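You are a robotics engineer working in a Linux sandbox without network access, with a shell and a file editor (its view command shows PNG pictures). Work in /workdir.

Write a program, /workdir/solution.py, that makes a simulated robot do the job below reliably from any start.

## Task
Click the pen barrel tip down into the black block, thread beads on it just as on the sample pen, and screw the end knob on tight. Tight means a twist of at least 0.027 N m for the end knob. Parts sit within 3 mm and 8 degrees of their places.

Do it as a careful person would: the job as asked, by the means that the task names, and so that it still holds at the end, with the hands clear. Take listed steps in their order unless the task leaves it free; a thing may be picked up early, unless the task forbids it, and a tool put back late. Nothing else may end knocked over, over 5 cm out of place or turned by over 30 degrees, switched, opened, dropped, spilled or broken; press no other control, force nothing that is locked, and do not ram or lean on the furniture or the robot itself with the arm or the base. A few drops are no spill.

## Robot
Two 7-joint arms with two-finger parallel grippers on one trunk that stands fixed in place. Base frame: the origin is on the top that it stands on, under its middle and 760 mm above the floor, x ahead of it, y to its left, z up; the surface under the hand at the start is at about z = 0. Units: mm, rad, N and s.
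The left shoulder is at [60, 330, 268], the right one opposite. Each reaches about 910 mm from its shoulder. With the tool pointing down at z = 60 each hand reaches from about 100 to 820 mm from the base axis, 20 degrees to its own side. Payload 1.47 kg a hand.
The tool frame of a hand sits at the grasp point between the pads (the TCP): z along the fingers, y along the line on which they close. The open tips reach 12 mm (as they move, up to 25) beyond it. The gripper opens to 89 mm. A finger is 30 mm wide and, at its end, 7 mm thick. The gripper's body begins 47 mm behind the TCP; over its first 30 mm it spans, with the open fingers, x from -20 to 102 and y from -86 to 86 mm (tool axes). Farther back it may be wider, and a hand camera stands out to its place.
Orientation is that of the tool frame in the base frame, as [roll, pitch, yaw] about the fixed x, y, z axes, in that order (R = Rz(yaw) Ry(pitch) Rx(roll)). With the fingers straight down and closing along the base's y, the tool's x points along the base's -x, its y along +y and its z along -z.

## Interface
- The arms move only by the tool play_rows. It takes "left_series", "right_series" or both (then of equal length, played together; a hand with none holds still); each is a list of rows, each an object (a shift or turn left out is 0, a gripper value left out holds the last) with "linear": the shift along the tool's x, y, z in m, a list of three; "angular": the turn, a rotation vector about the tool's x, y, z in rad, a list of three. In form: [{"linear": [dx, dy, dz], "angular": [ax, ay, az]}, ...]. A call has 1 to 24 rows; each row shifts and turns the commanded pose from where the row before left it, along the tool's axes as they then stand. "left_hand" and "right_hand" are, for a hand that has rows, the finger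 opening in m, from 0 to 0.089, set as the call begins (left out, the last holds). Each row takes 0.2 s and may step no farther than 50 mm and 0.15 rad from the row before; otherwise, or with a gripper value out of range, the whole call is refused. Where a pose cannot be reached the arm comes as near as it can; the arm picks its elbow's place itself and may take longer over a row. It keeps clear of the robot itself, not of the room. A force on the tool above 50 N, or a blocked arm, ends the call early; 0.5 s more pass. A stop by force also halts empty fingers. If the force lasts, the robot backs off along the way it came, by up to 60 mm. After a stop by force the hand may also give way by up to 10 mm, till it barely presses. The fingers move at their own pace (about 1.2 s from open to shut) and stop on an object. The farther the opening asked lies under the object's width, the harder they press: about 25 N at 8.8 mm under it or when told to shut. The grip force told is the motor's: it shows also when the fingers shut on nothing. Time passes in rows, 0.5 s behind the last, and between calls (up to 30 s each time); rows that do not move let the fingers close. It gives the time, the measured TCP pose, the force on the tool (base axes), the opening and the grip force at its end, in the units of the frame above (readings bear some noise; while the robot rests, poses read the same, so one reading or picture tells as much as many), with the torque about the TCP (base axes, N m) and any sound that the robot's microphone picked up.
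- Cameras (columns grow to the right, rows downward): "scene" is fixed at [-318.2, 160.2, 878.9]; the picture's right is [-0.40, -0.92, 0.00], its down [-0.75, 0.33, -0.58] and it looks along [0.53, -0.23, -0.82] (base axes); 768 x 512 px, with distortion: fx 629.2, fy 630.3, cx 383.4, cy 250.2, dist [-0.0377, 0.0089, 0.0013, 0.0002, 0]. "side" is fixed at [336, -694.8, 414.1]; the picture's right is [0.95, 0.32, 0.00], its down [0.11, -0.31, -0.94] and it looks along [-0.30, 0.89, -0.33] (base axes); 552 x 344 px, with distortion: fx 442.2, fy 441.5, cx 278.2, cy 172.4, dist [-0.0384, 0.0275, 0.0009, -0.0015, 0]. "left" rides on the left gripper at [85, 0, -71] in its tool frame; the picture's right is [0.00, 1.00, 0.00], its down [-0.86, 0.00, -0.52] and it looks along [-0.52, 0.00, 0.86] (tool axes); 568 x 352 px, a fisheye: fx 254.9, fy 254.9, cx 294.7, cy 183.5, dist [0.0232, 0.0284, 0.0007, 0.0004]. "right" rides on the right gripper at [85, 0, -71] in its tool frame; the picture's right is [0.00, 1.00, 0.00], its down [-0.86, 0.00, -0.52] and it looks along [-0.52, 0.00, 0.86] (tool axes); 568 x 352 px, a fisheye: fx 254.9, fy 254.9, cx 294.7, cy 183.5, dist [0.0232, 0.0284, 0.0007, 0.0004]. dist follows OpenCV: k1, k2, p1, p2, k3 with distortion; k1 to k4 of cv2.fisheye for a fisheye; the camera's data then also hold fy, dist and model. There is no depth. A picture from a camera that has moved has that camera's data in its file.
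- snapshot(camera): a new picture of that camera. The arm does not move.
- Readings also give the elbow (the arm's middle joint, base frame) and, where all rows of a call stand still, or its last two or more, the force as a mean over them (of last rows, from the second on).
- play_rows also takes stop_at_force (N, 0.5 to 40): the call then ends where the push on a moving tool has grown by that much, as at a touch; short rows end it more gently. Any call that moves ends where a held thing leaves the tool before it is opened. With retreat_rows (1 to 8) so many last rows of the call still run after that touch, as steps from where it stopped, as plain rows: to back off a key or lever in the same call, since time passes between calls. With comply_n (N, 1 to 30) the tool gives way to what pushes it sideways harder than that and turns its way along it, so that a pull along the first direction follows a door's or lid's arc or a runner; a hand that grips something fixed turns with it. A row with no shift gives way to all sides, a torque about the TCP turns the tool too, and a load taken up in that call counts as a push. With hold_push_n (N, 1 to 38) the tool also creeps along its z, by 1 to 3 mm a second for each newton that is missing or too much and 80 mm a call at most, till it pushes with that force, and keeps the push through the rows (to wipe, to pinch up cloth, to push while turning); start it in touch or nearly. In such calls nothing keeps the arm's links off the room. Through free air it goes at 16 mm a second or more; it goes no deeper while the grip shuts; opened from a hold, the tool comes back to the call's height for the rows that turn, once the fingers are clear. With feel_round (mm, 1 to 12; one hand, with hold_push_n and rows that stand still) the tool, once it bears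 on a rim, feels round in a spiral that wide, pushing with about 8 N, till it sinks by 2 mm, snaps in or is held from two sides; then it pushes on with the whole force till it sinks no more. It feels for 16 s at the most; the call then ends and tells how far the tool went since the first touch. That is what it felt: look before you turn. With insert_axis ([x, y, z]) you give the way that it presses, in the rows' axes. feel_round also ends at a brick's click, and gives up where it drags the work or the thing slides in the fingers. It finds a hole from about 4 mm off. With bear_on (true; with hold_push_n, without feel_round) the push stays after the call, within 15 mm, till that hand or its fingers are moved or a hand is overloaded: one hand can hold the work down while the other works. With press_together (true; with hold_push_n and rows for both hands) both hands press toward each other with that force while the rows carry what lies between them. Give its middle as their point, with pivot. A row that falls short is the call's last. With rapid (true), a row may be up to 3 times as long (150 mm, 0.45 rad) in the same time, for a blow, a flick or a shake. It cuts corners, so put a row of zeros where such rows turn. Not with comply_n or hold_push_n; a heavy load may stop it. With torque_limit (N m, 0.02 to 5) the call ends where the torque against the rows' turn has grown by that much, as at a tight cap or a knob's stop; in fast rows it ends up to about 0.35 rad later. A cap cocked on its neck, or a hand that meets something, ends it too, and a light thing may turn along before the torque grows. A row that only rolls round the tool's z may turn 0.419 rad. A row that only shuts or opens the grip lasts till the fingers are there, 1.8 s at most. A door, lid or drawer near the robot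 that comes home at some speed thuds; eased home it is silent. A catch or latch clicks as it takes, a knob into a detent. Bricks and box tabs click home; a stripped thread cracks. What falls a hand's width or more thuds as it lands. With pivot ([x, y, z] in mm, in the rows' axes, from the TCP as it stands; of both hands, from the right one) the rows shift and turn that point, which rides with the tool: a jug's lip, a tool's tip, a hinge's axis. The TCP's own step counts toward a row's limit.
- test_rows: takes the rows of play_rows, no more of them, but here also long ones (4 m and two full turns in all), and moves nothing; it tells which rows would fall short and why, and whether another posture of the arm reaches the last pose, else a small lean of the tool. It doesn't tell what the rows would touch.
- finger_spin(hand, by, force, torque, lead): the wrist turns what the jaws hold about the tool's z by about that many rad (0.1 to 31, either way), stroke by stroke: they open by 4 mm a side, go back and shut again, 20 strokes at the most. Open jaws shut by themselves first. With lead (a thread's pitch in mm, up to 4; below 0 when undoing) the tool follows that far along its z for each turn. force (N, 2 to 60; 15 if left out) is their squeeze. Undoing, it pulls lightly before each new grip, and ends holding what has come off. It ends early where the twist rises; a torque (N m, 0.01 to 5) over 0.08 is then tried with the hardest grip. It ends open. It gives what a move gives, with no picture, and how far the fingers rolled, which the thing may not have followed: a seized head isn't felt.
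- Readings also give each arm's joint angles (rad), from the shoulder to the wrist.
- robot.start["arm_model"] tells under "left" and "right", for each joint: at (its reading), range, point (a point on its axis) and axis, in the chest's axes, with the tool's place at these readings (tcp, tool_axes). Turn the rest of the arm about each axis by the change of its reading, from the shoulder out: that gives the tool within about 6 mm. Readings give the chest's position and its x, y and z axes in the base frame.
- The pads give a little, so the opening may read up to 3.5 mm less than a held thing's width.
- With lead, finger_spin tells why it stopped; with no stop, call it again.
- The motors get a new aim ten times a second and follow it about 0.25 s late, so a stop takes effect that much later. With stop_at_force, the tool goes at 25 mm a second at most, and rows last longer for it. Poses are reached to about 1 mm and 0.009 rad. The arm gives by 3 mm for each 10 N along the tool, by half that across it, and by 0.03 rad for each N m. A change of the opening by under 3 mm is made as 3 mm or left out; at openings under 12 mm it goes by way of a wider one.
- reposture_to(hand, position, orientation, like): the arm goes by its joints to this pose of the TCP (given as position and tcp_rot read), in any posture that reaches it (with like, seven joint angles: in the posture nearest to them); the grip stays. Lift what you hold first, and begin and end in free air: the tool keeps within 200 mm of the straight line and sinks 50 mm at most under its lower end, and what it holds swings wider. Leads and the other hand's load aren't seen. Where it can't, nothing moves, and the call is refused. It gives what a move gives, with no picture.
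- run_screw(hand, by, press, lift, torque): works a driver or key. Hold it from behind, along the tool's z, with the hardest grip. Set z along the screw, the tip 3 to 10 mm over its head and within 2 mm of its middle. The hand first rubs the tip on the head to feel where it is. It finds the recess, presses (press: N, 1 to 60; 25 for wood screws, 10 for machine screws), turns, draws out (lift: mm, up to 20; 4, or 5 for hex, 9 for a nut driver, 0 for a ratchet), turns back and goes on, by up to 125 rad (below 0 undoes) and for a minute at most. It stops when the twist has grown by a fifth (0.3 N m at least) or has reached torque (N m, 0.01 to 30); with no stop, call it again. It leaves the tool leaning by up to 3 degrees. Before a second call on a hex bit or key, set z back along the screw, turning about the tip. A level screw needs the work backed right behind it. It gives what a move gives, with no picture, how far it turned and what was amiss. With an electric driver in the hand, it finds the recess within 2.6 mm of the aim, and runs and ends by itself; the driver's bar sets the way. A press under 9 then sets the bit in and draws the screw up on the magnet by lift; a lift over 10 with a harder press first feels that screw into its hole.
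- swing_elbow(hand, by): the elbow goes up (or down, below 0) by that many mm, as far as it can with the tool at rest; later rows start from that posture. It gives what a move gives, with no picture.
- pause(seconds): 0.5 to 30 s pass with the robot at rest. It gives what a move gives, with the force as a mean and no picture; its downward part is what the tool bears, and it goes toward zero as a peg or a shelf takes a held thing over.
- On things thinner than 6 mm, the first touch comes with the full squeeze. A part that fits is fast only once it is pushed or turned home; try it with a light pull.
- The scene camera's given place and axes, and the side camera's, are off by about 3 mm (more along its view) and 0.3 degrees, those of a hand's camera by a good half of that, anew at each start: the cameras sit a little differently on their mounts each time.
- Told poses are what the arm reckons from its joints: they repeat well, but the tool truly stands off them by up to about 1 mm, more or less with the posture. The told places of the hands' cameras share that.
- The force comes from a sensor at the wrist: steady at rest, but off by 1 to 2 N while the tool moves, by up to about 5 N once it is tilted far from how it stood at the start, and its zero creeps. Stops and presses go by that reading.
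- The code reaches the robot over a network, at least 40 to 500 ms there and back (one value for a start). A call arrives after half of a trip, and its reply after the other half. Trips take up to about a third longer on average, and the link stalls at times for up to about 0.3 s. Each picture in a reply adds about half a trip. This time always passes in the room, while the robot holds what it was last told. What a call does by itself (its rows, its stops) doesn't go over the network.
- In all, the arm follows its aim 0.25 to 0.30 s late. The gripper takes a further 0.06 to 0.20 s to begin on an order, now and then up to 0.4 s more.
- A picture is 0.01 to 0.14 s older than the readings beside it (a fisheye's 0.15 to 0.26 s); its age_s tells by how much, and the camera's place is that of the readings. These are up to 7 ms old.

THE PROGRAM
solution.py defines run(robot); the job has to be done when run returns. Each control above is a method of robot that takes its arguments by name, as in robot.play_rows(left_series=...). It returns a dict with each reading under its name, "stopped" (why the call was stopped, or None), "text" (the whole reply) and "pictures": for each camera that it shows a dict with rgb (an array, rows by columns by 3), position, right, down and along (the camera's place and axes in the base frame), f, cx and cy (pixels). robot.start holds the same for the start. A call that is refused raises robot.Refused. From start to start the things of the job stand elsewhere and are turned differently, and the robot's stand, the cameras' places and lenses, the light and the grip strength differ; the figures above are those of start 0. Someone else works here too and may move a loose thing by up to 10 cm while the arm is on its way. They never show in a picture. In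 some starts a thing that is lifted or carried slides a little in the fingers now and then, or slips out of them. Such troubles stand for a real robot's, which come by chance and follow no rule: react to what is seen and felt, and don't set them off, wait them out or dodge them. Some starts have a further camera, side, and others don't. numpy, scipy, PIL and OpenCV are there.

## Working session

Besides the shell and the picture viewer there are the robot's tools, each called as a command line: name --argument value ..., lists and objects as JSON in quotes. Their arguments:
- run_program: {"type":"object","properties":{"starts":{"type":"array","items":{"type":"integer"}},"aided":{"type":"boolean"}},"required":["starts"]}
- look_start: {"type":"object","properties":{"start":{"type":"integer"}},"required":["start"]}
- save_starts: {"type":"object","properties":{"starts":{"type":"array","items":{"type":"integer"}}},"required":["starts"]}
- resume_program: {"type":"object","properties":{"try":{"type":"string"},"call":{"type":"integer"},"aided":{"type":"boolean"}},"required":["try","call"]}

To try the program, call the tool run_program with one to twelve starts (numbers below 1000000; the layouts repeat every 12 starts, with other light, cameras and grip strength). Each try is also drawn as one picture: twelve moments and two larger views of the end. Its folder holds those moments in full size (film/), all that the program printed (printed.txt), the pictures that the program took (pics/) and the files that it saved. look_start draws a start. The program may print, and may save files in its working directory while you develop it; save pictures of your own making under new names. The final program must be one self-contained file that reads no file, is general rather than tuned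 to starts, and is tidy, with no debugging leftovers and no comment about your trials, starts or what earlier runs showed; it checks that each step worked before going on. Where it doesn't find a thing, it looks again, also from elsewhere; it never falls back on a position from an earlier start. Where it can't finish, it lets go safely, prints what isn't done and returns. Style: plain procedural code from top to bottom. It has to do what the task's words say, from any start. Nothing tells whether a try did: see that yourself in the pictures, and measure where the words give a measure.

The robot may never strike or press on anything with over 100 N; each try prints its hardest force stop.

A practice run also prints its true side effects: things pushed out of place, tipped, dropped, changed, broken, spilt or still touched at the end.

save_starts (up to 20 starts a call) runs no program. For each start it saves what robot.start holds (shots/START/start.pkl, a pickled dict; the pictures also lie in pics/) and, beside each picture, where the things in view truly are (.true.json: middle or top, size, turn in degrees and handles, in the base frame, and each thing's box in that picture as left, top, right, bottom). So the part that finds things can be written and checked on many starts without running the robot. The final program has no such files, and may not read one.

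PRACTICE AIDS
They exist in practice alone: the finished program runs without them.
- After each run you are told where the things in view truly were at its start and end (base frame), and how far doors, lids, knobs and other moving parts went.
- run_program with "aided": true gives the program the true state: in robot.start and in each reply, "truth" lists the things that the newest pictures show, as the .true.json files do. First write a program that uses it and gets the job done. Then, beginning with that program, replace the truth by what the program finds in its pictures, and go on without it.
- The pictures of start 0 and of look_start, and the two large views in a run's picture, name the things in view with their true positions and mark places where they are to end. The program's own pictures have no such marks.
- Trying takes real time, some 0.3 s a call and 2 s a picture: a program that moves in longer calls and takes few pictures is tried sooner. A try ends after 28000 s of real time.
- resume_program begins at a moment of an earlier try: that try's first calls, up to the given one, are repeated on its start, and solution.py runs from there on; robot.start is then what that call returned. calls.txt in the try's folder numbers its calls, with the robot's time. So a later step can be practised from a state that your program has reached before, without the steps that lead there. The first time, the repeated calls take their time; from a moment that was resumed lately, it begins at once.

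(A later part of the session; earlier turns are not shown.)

View /tmp/sheet_52008.png

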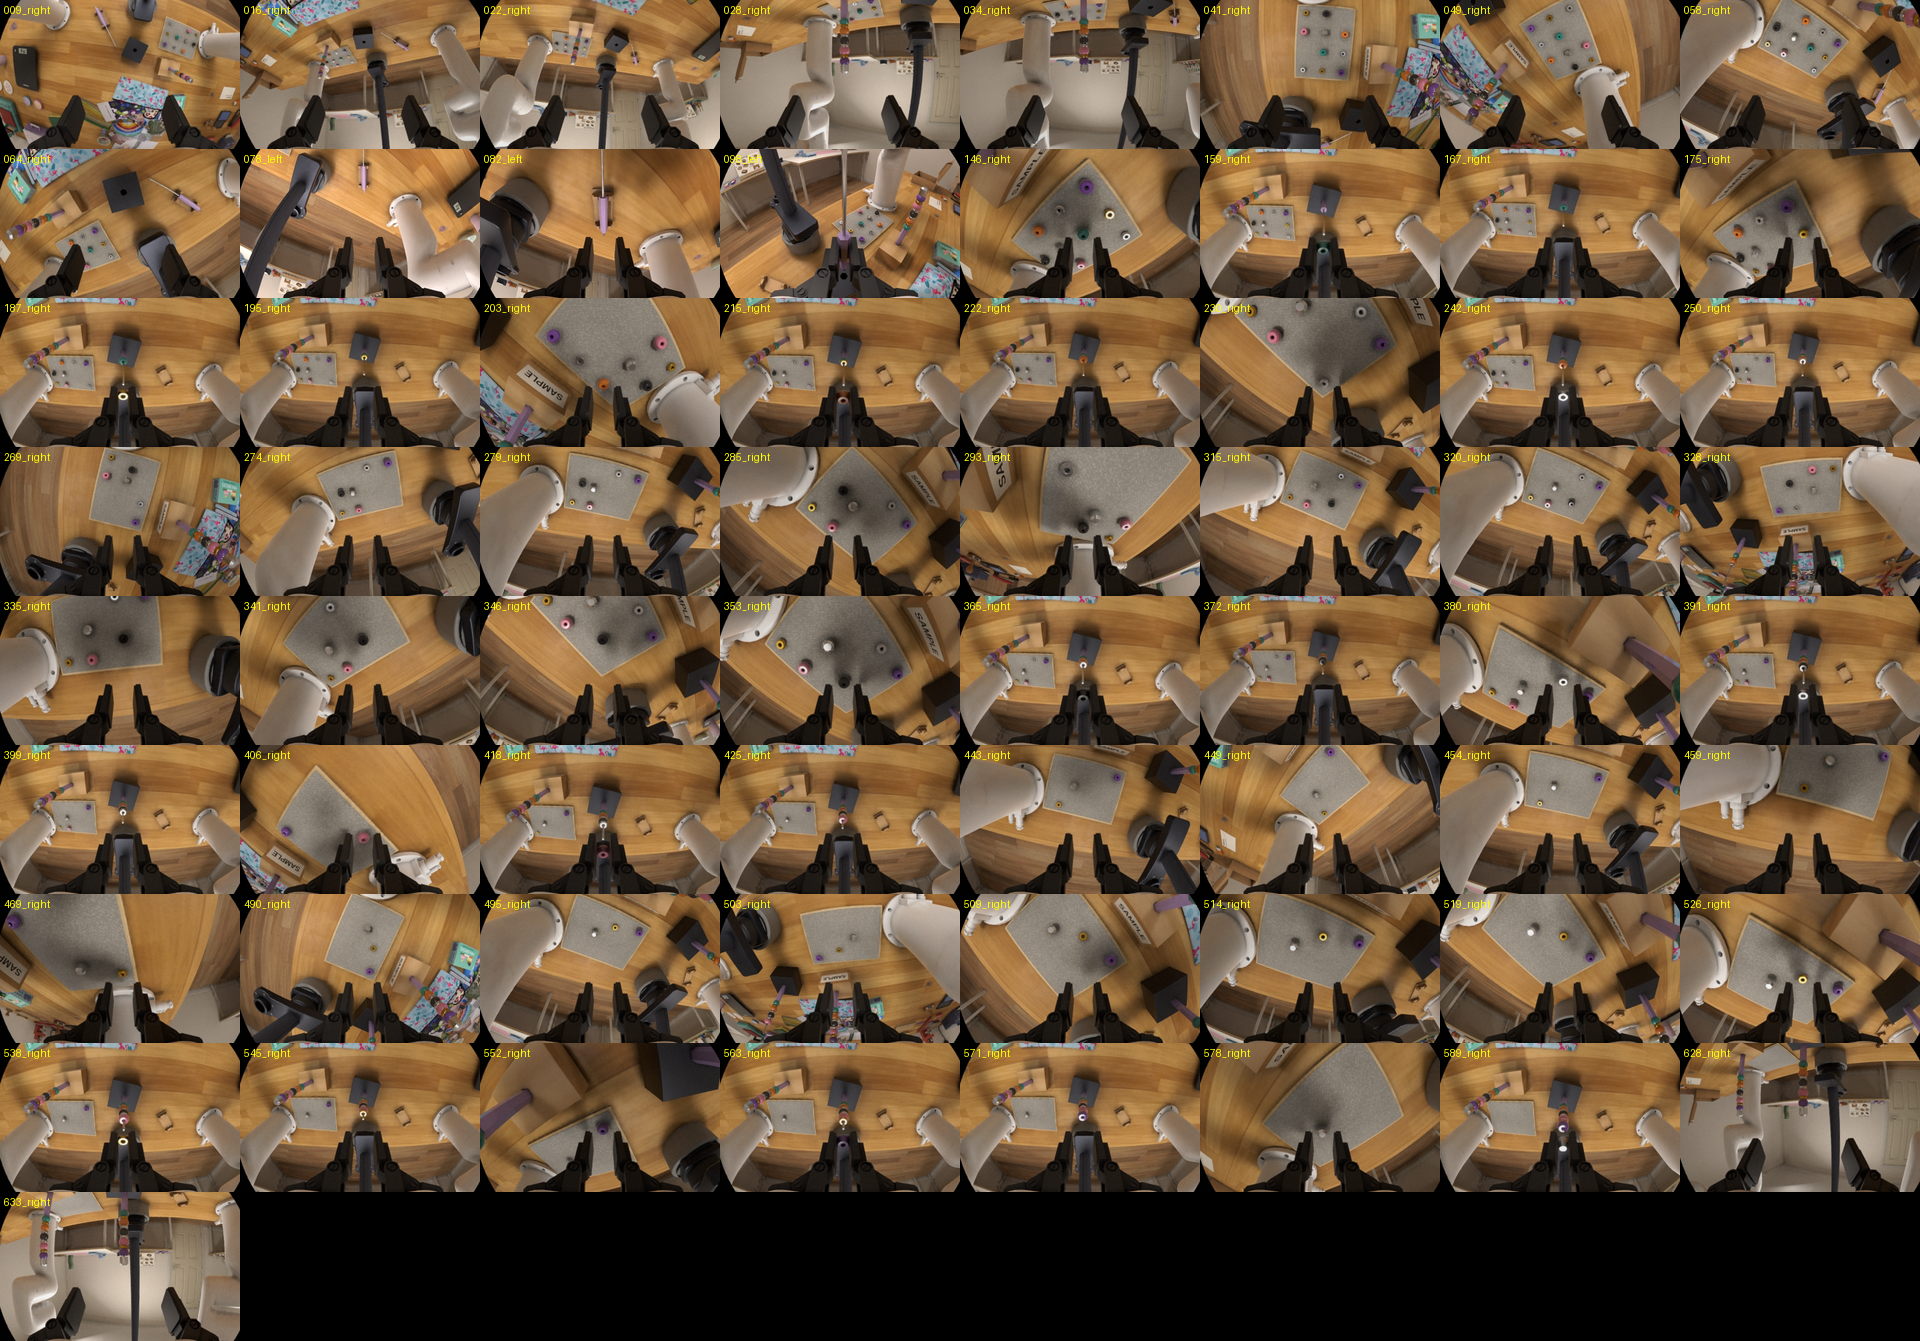

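View /tmp/sheet_52001.png

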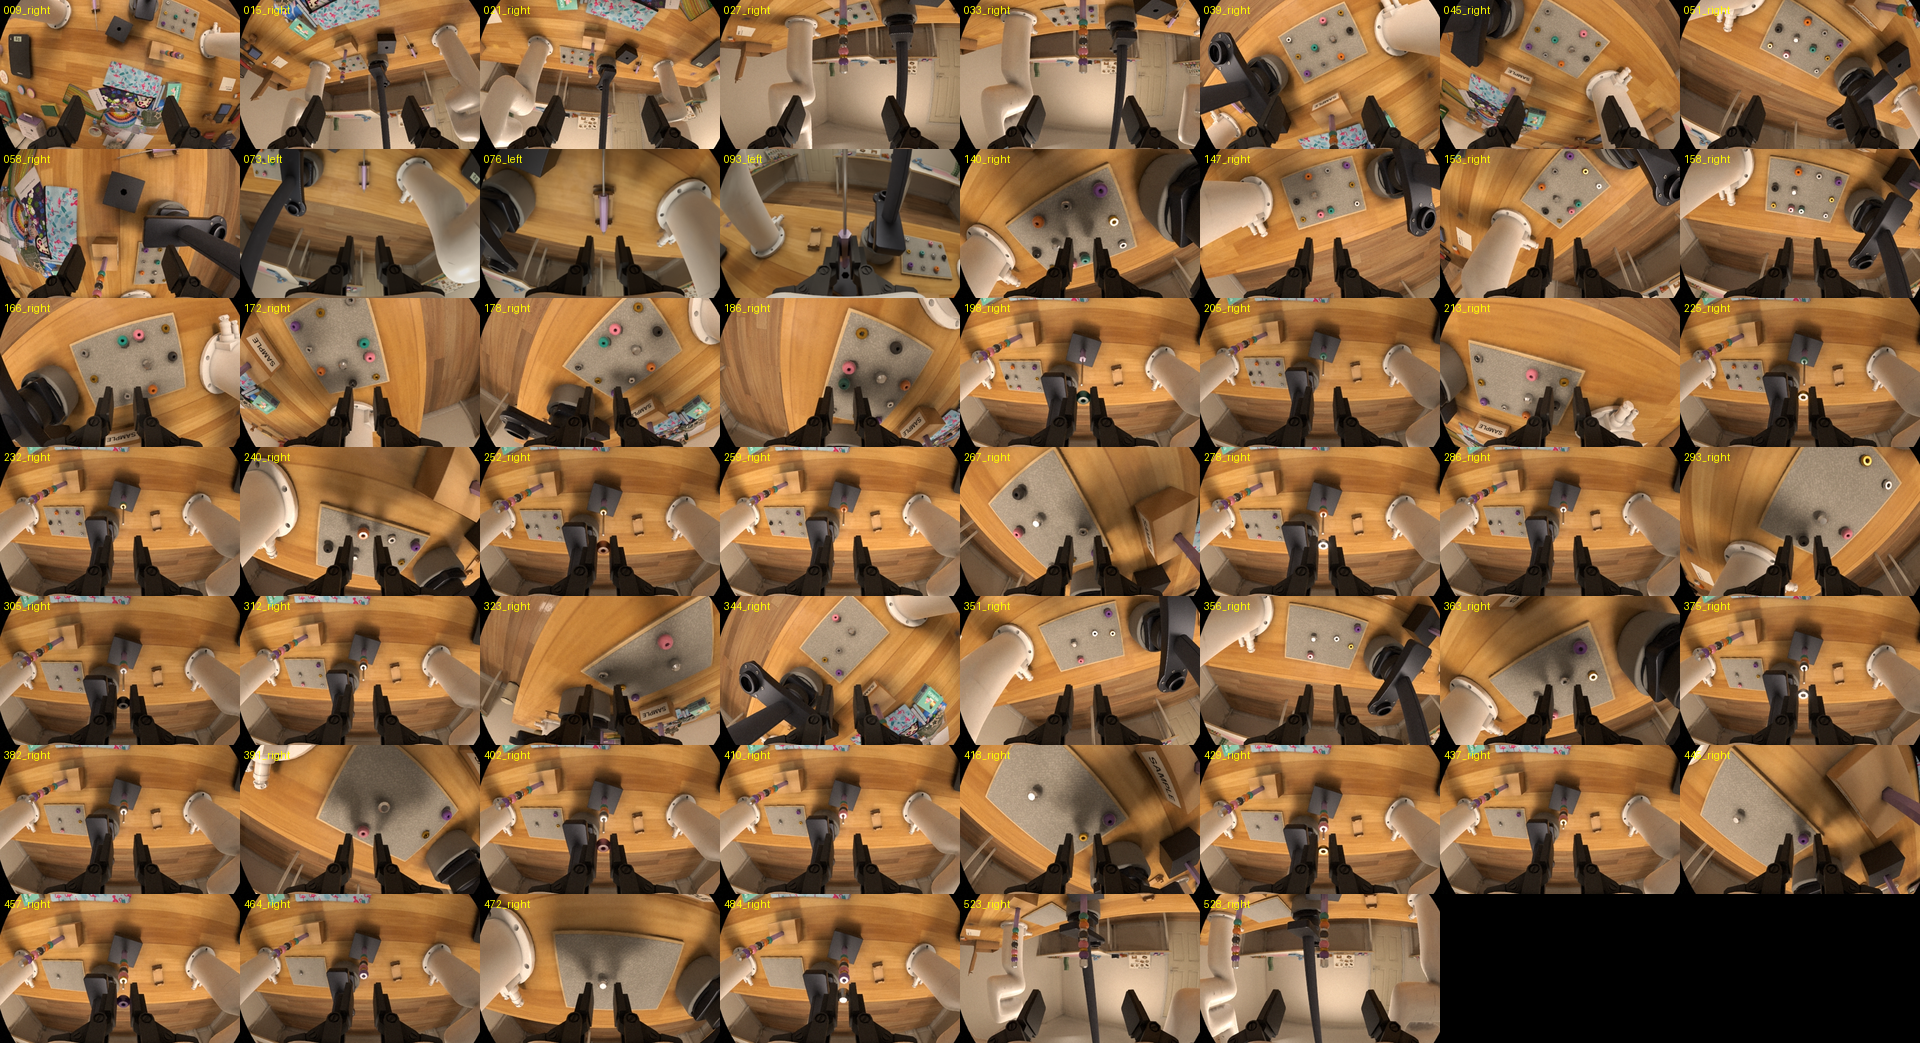

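View /tmp/sheet_52005.png

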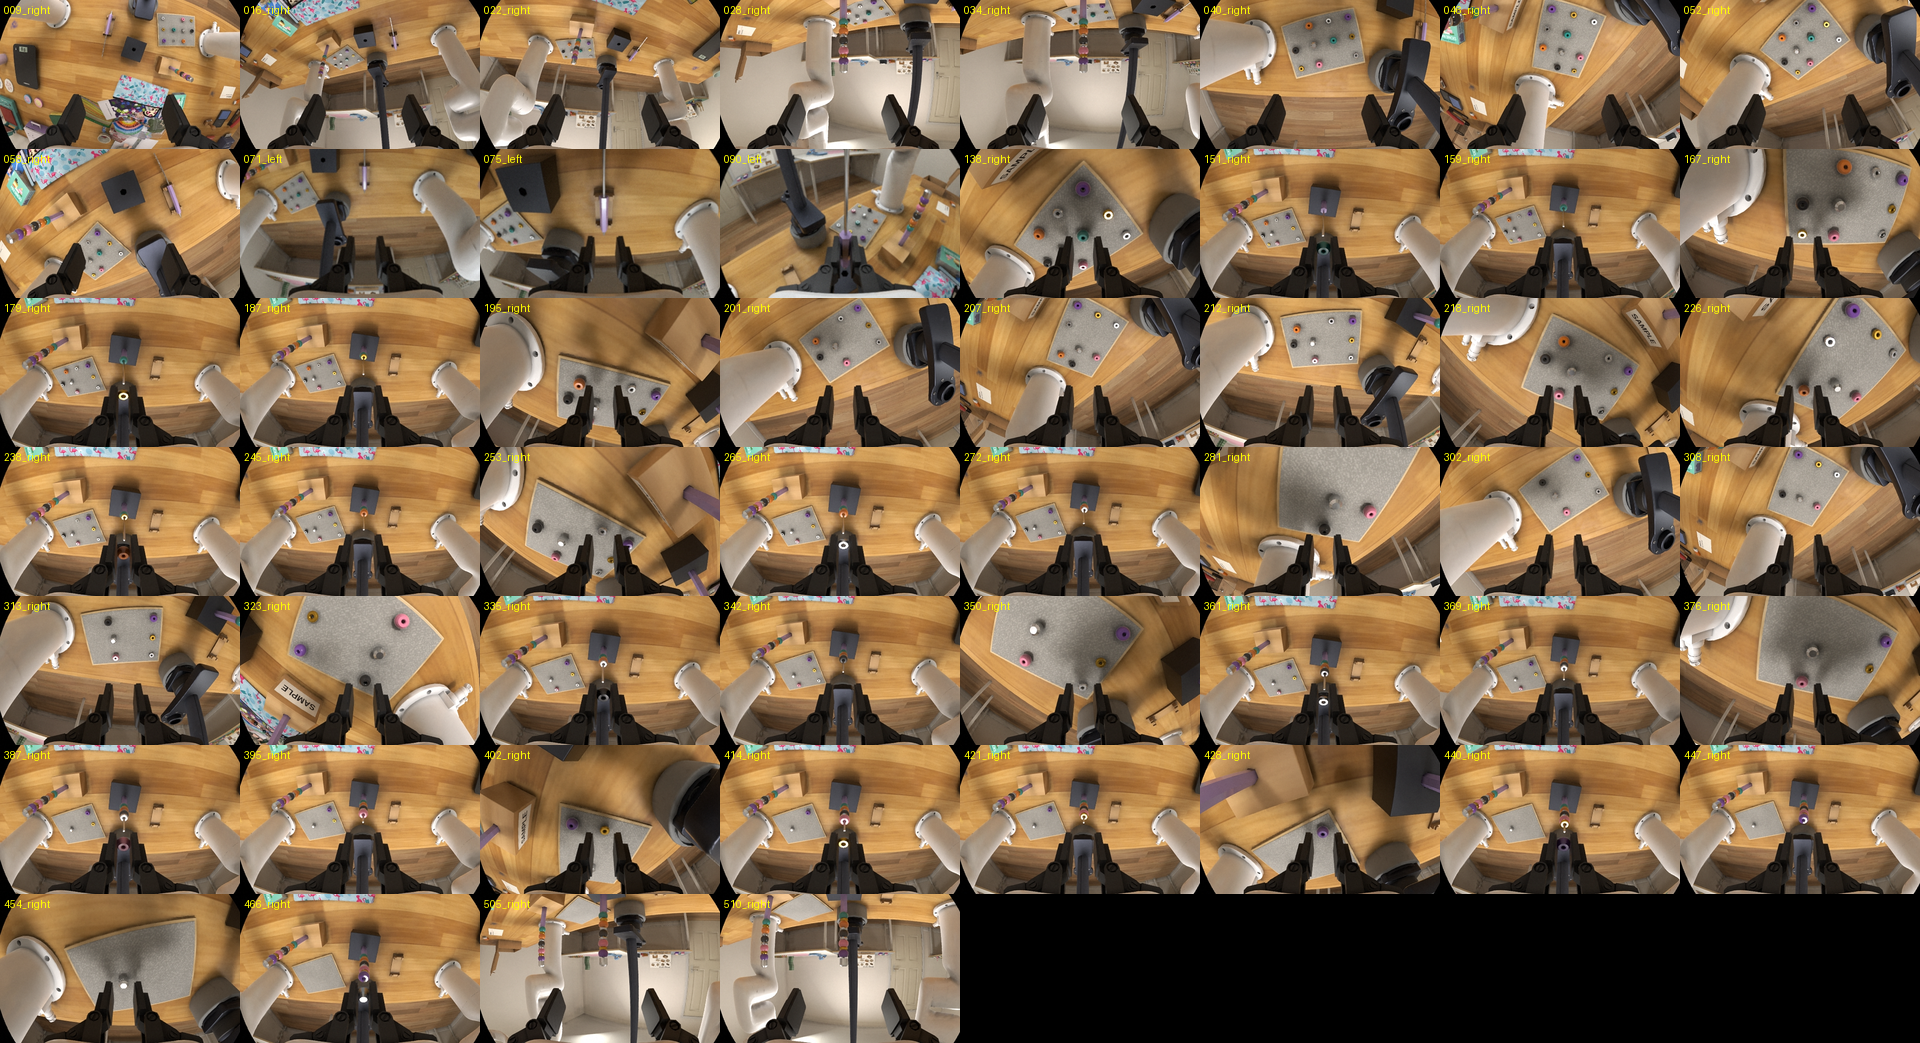

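View /tmp/sheet_52000.png

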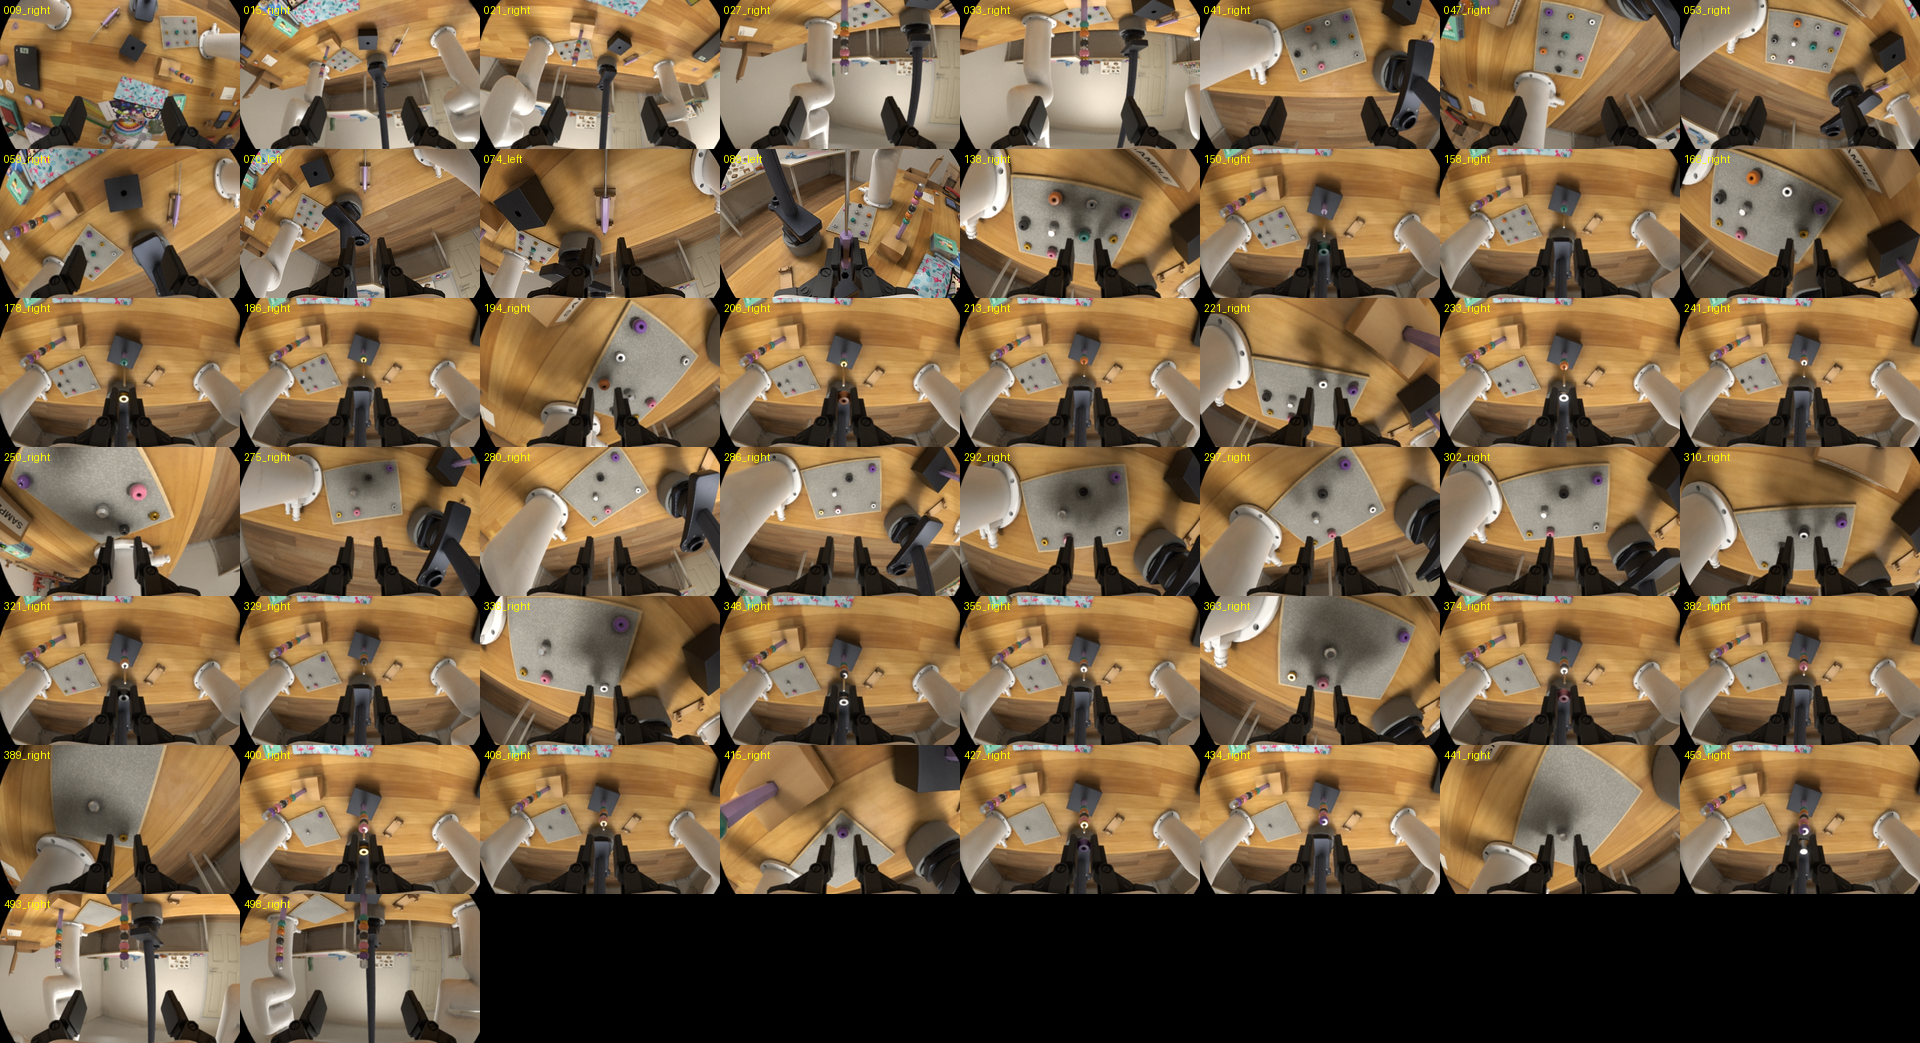

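View /tmp/sheet_52003.png

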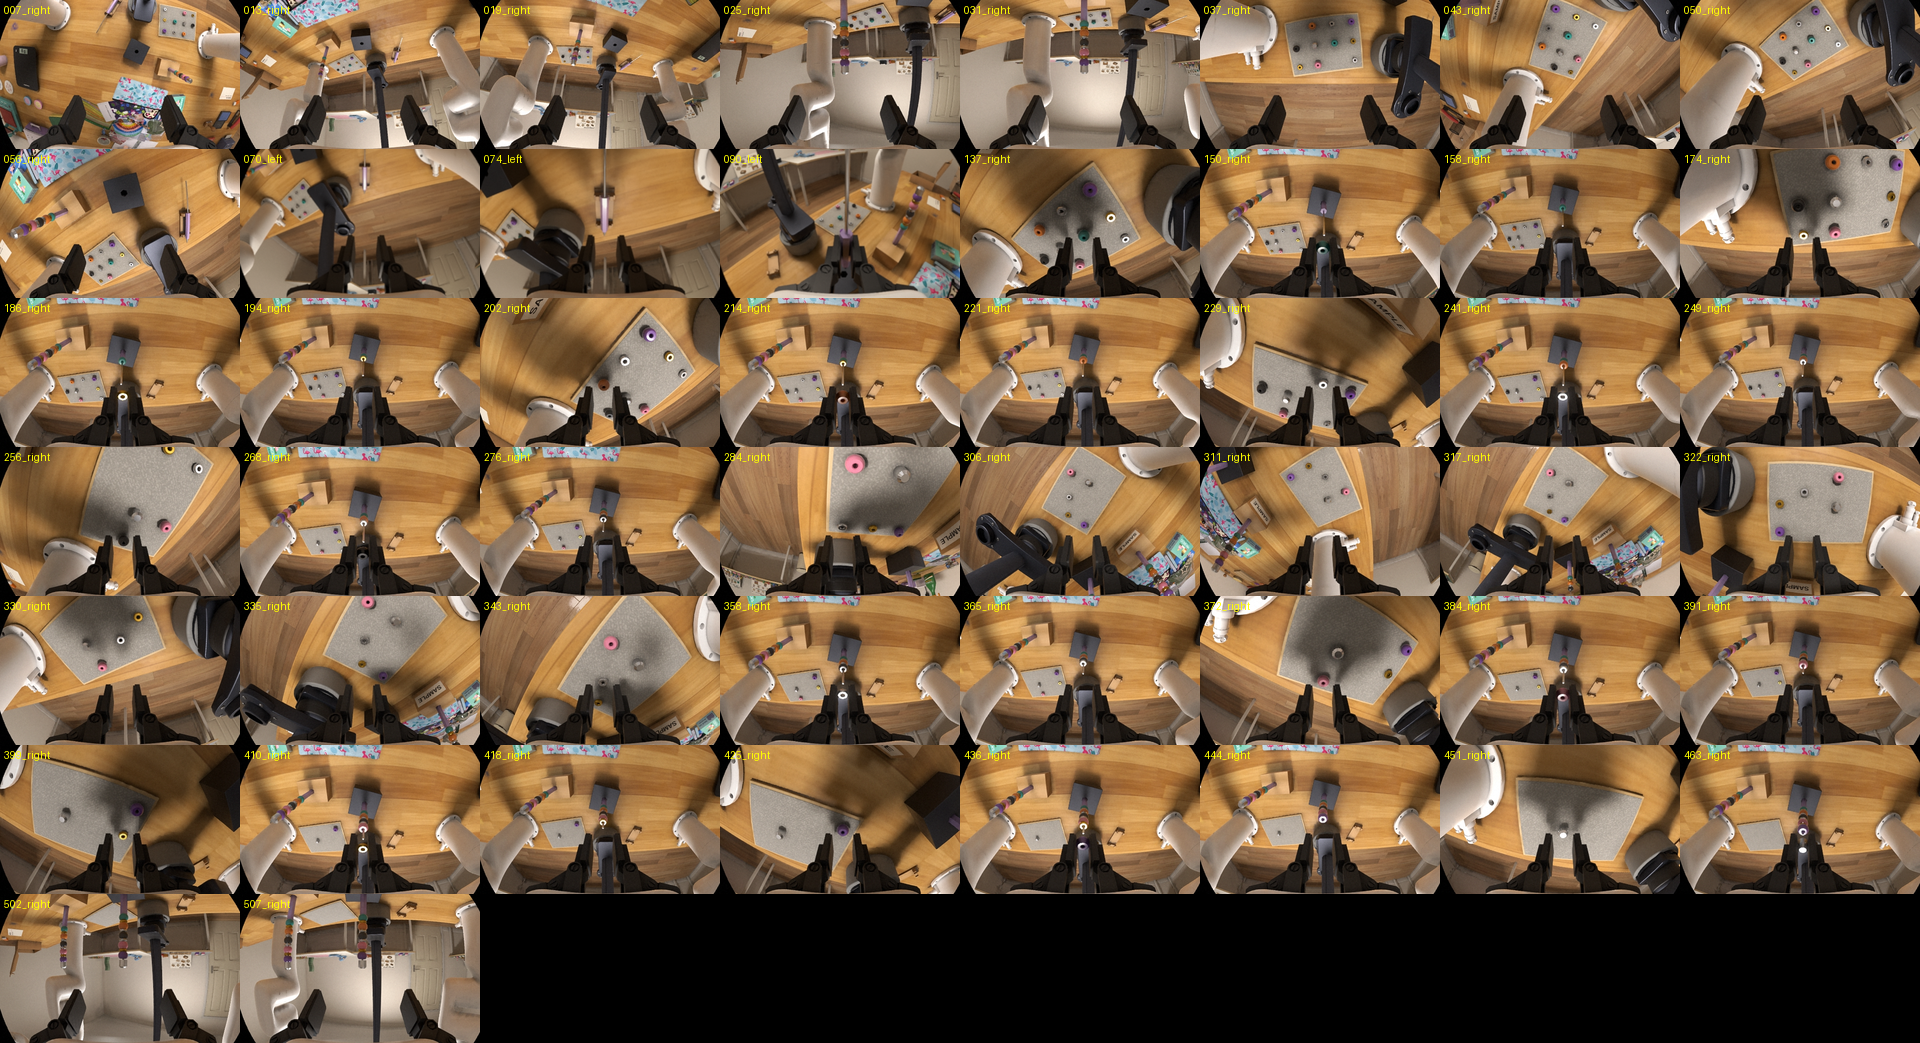

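View /tmp/sheet_52004.png

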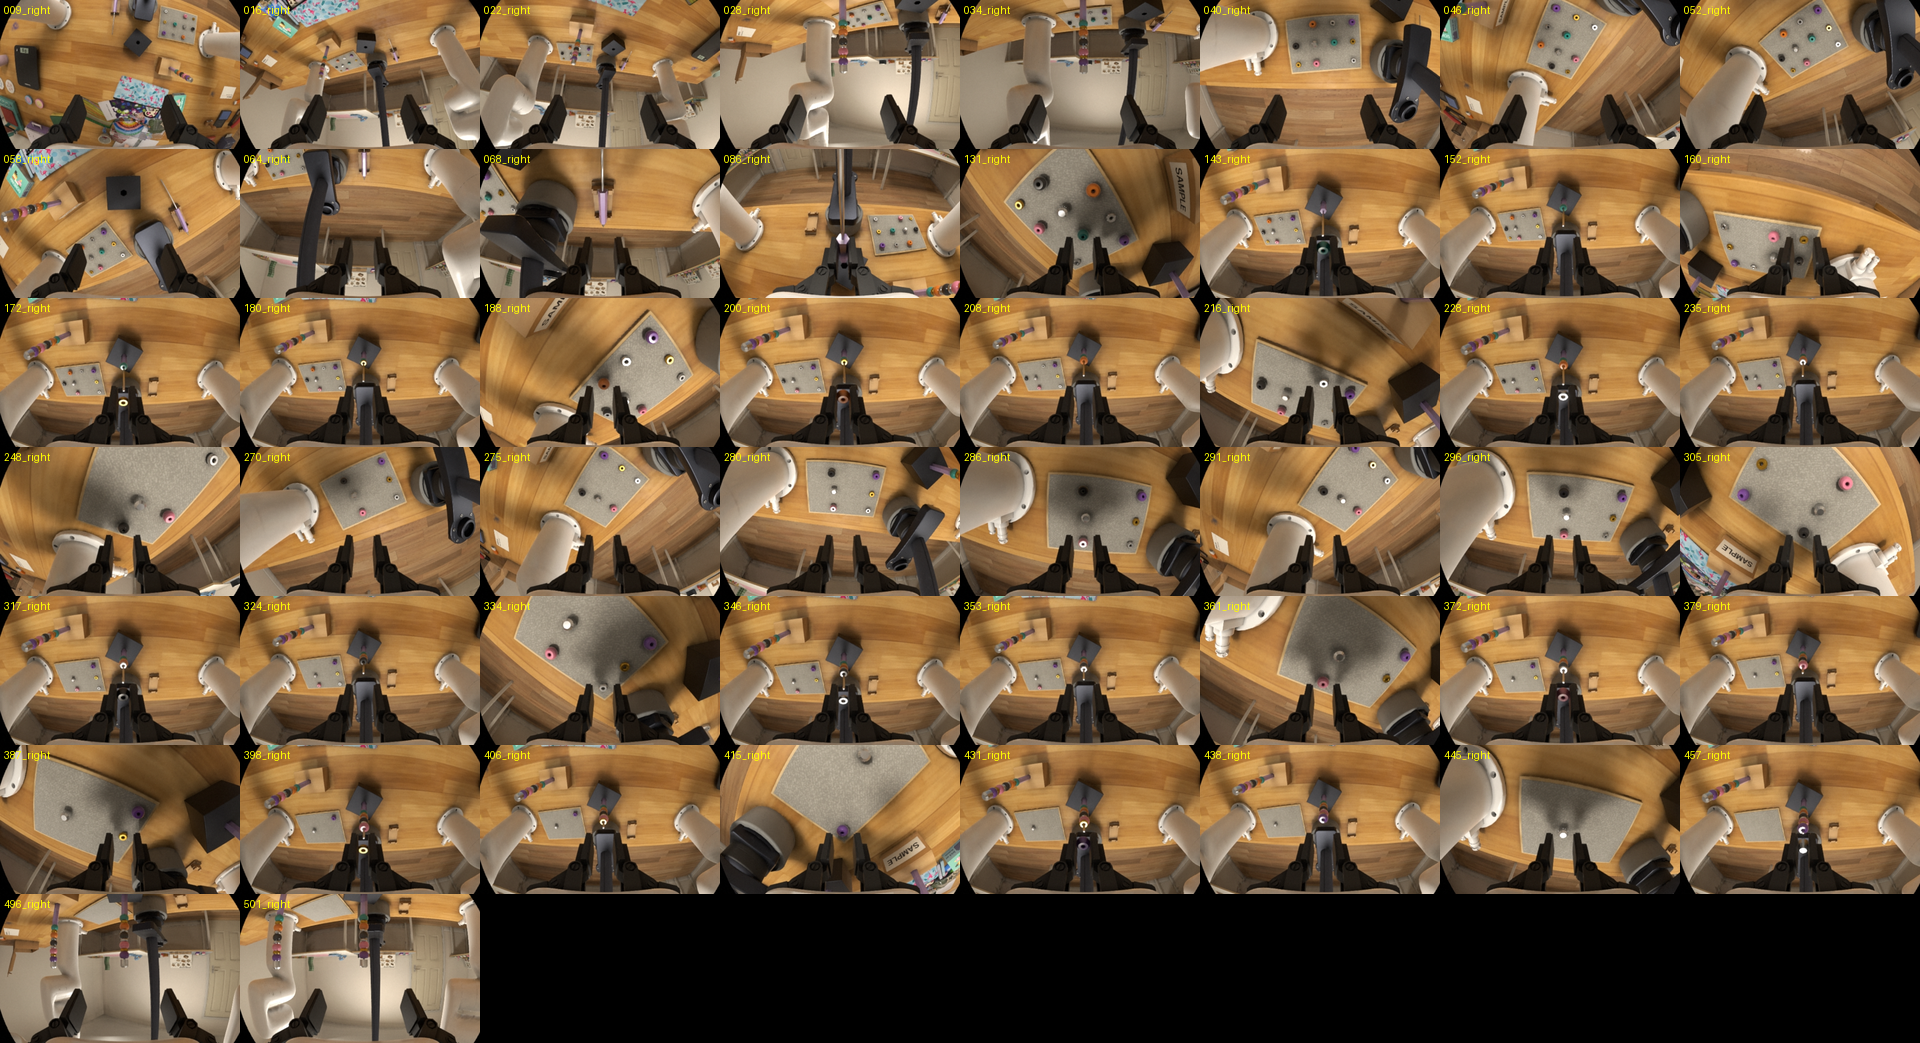

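View /tmp/sheet_52006.png

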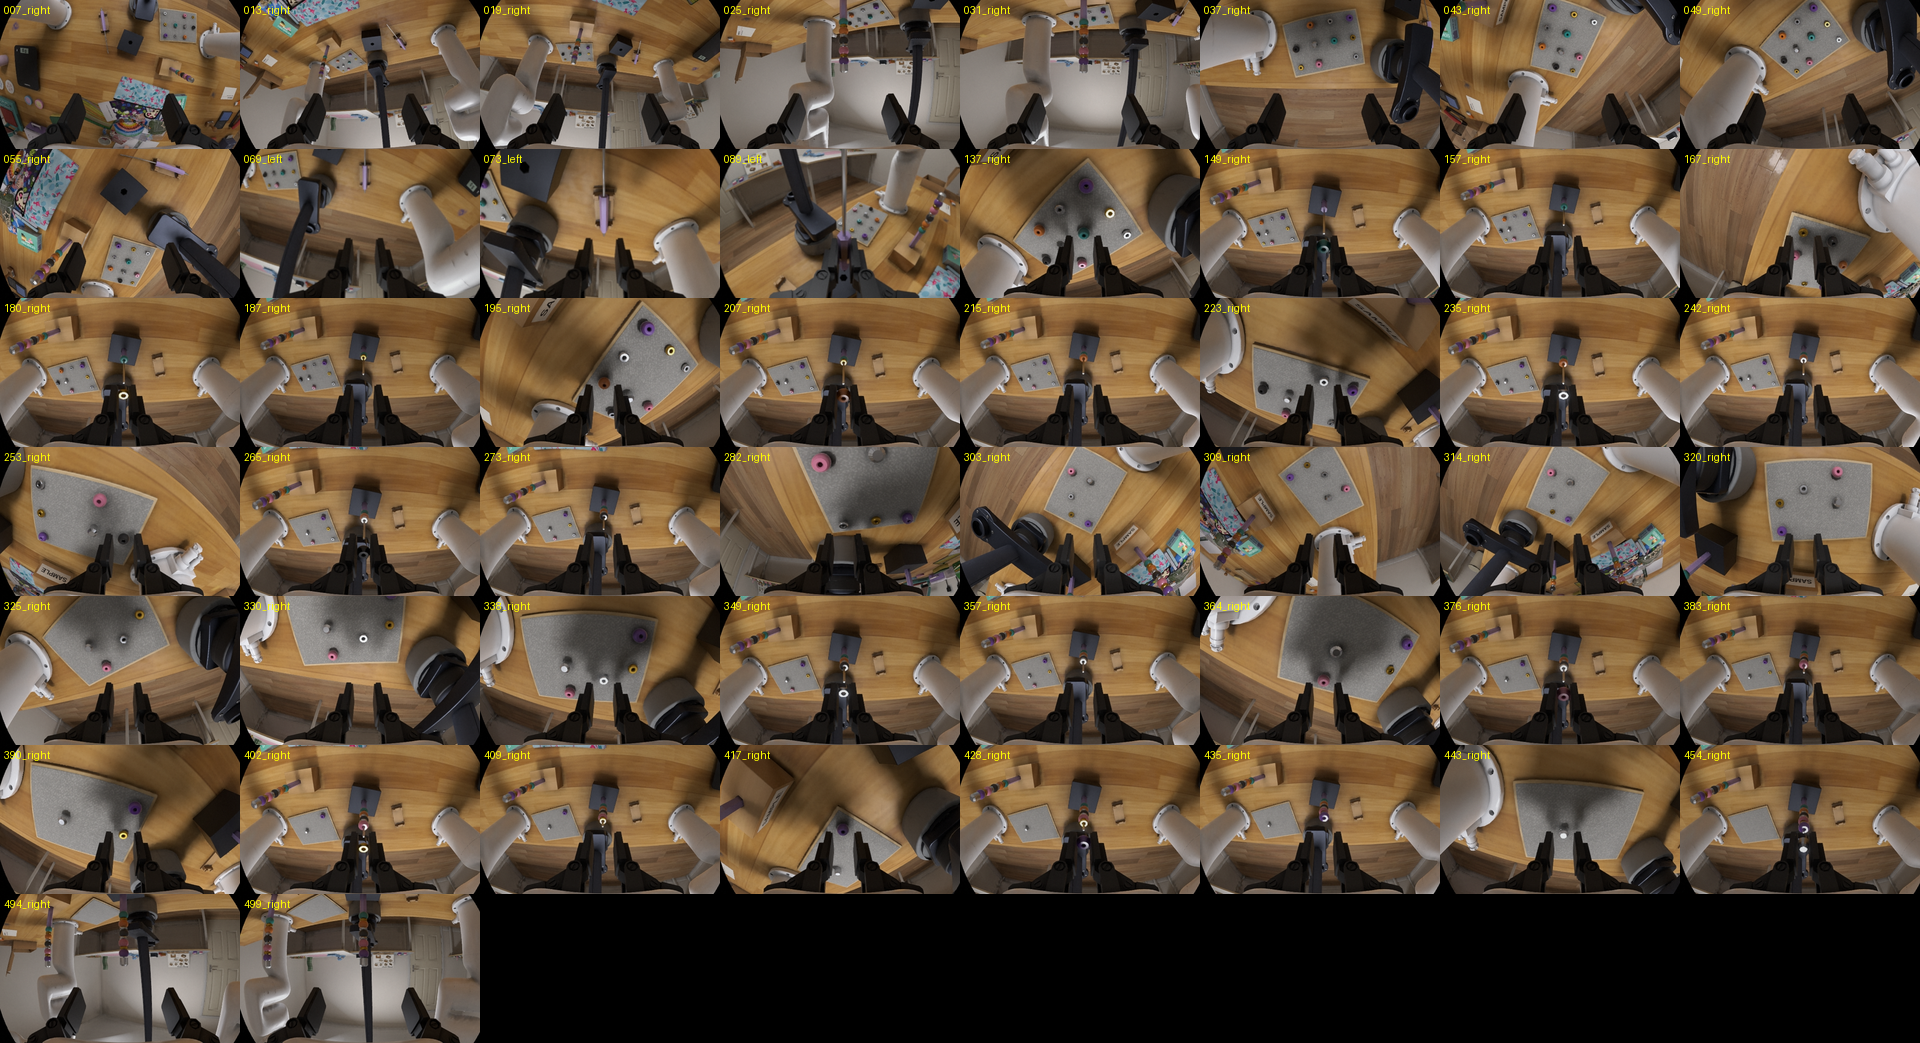

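View /tmp/sheet_52007.png

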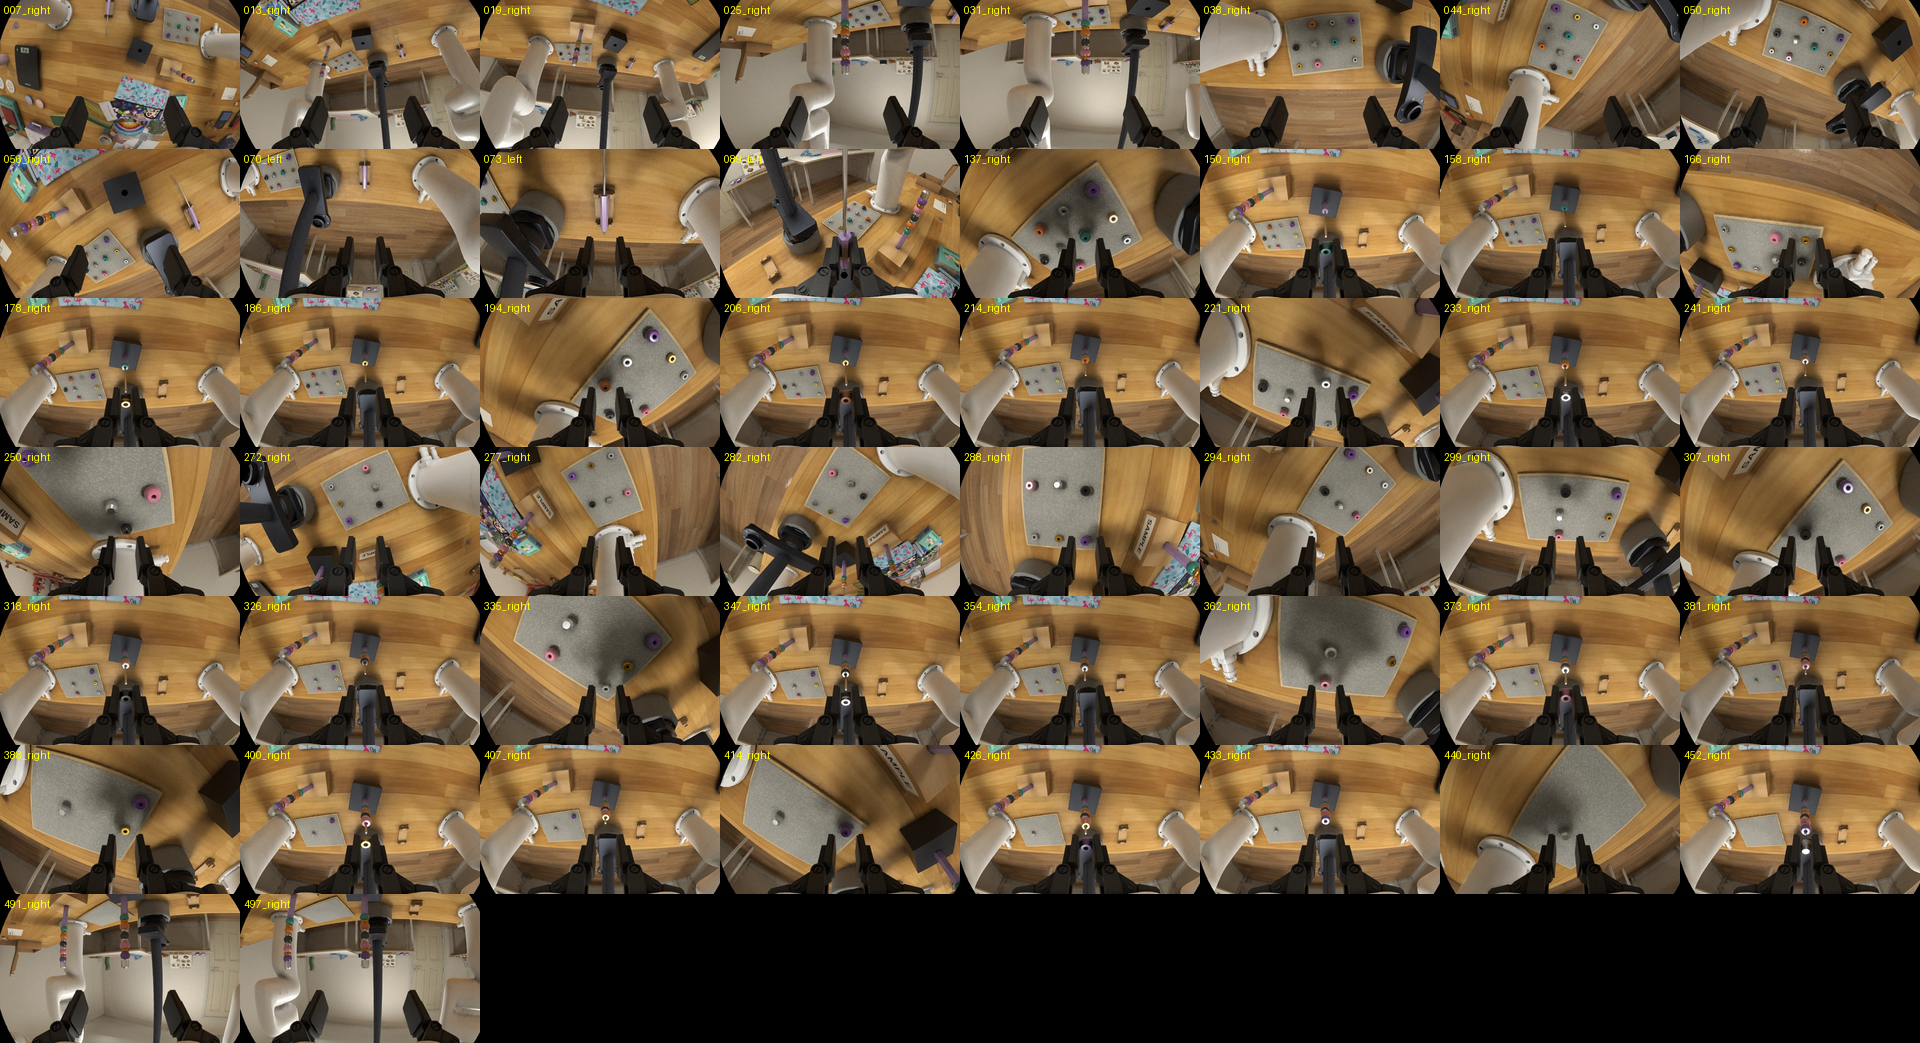

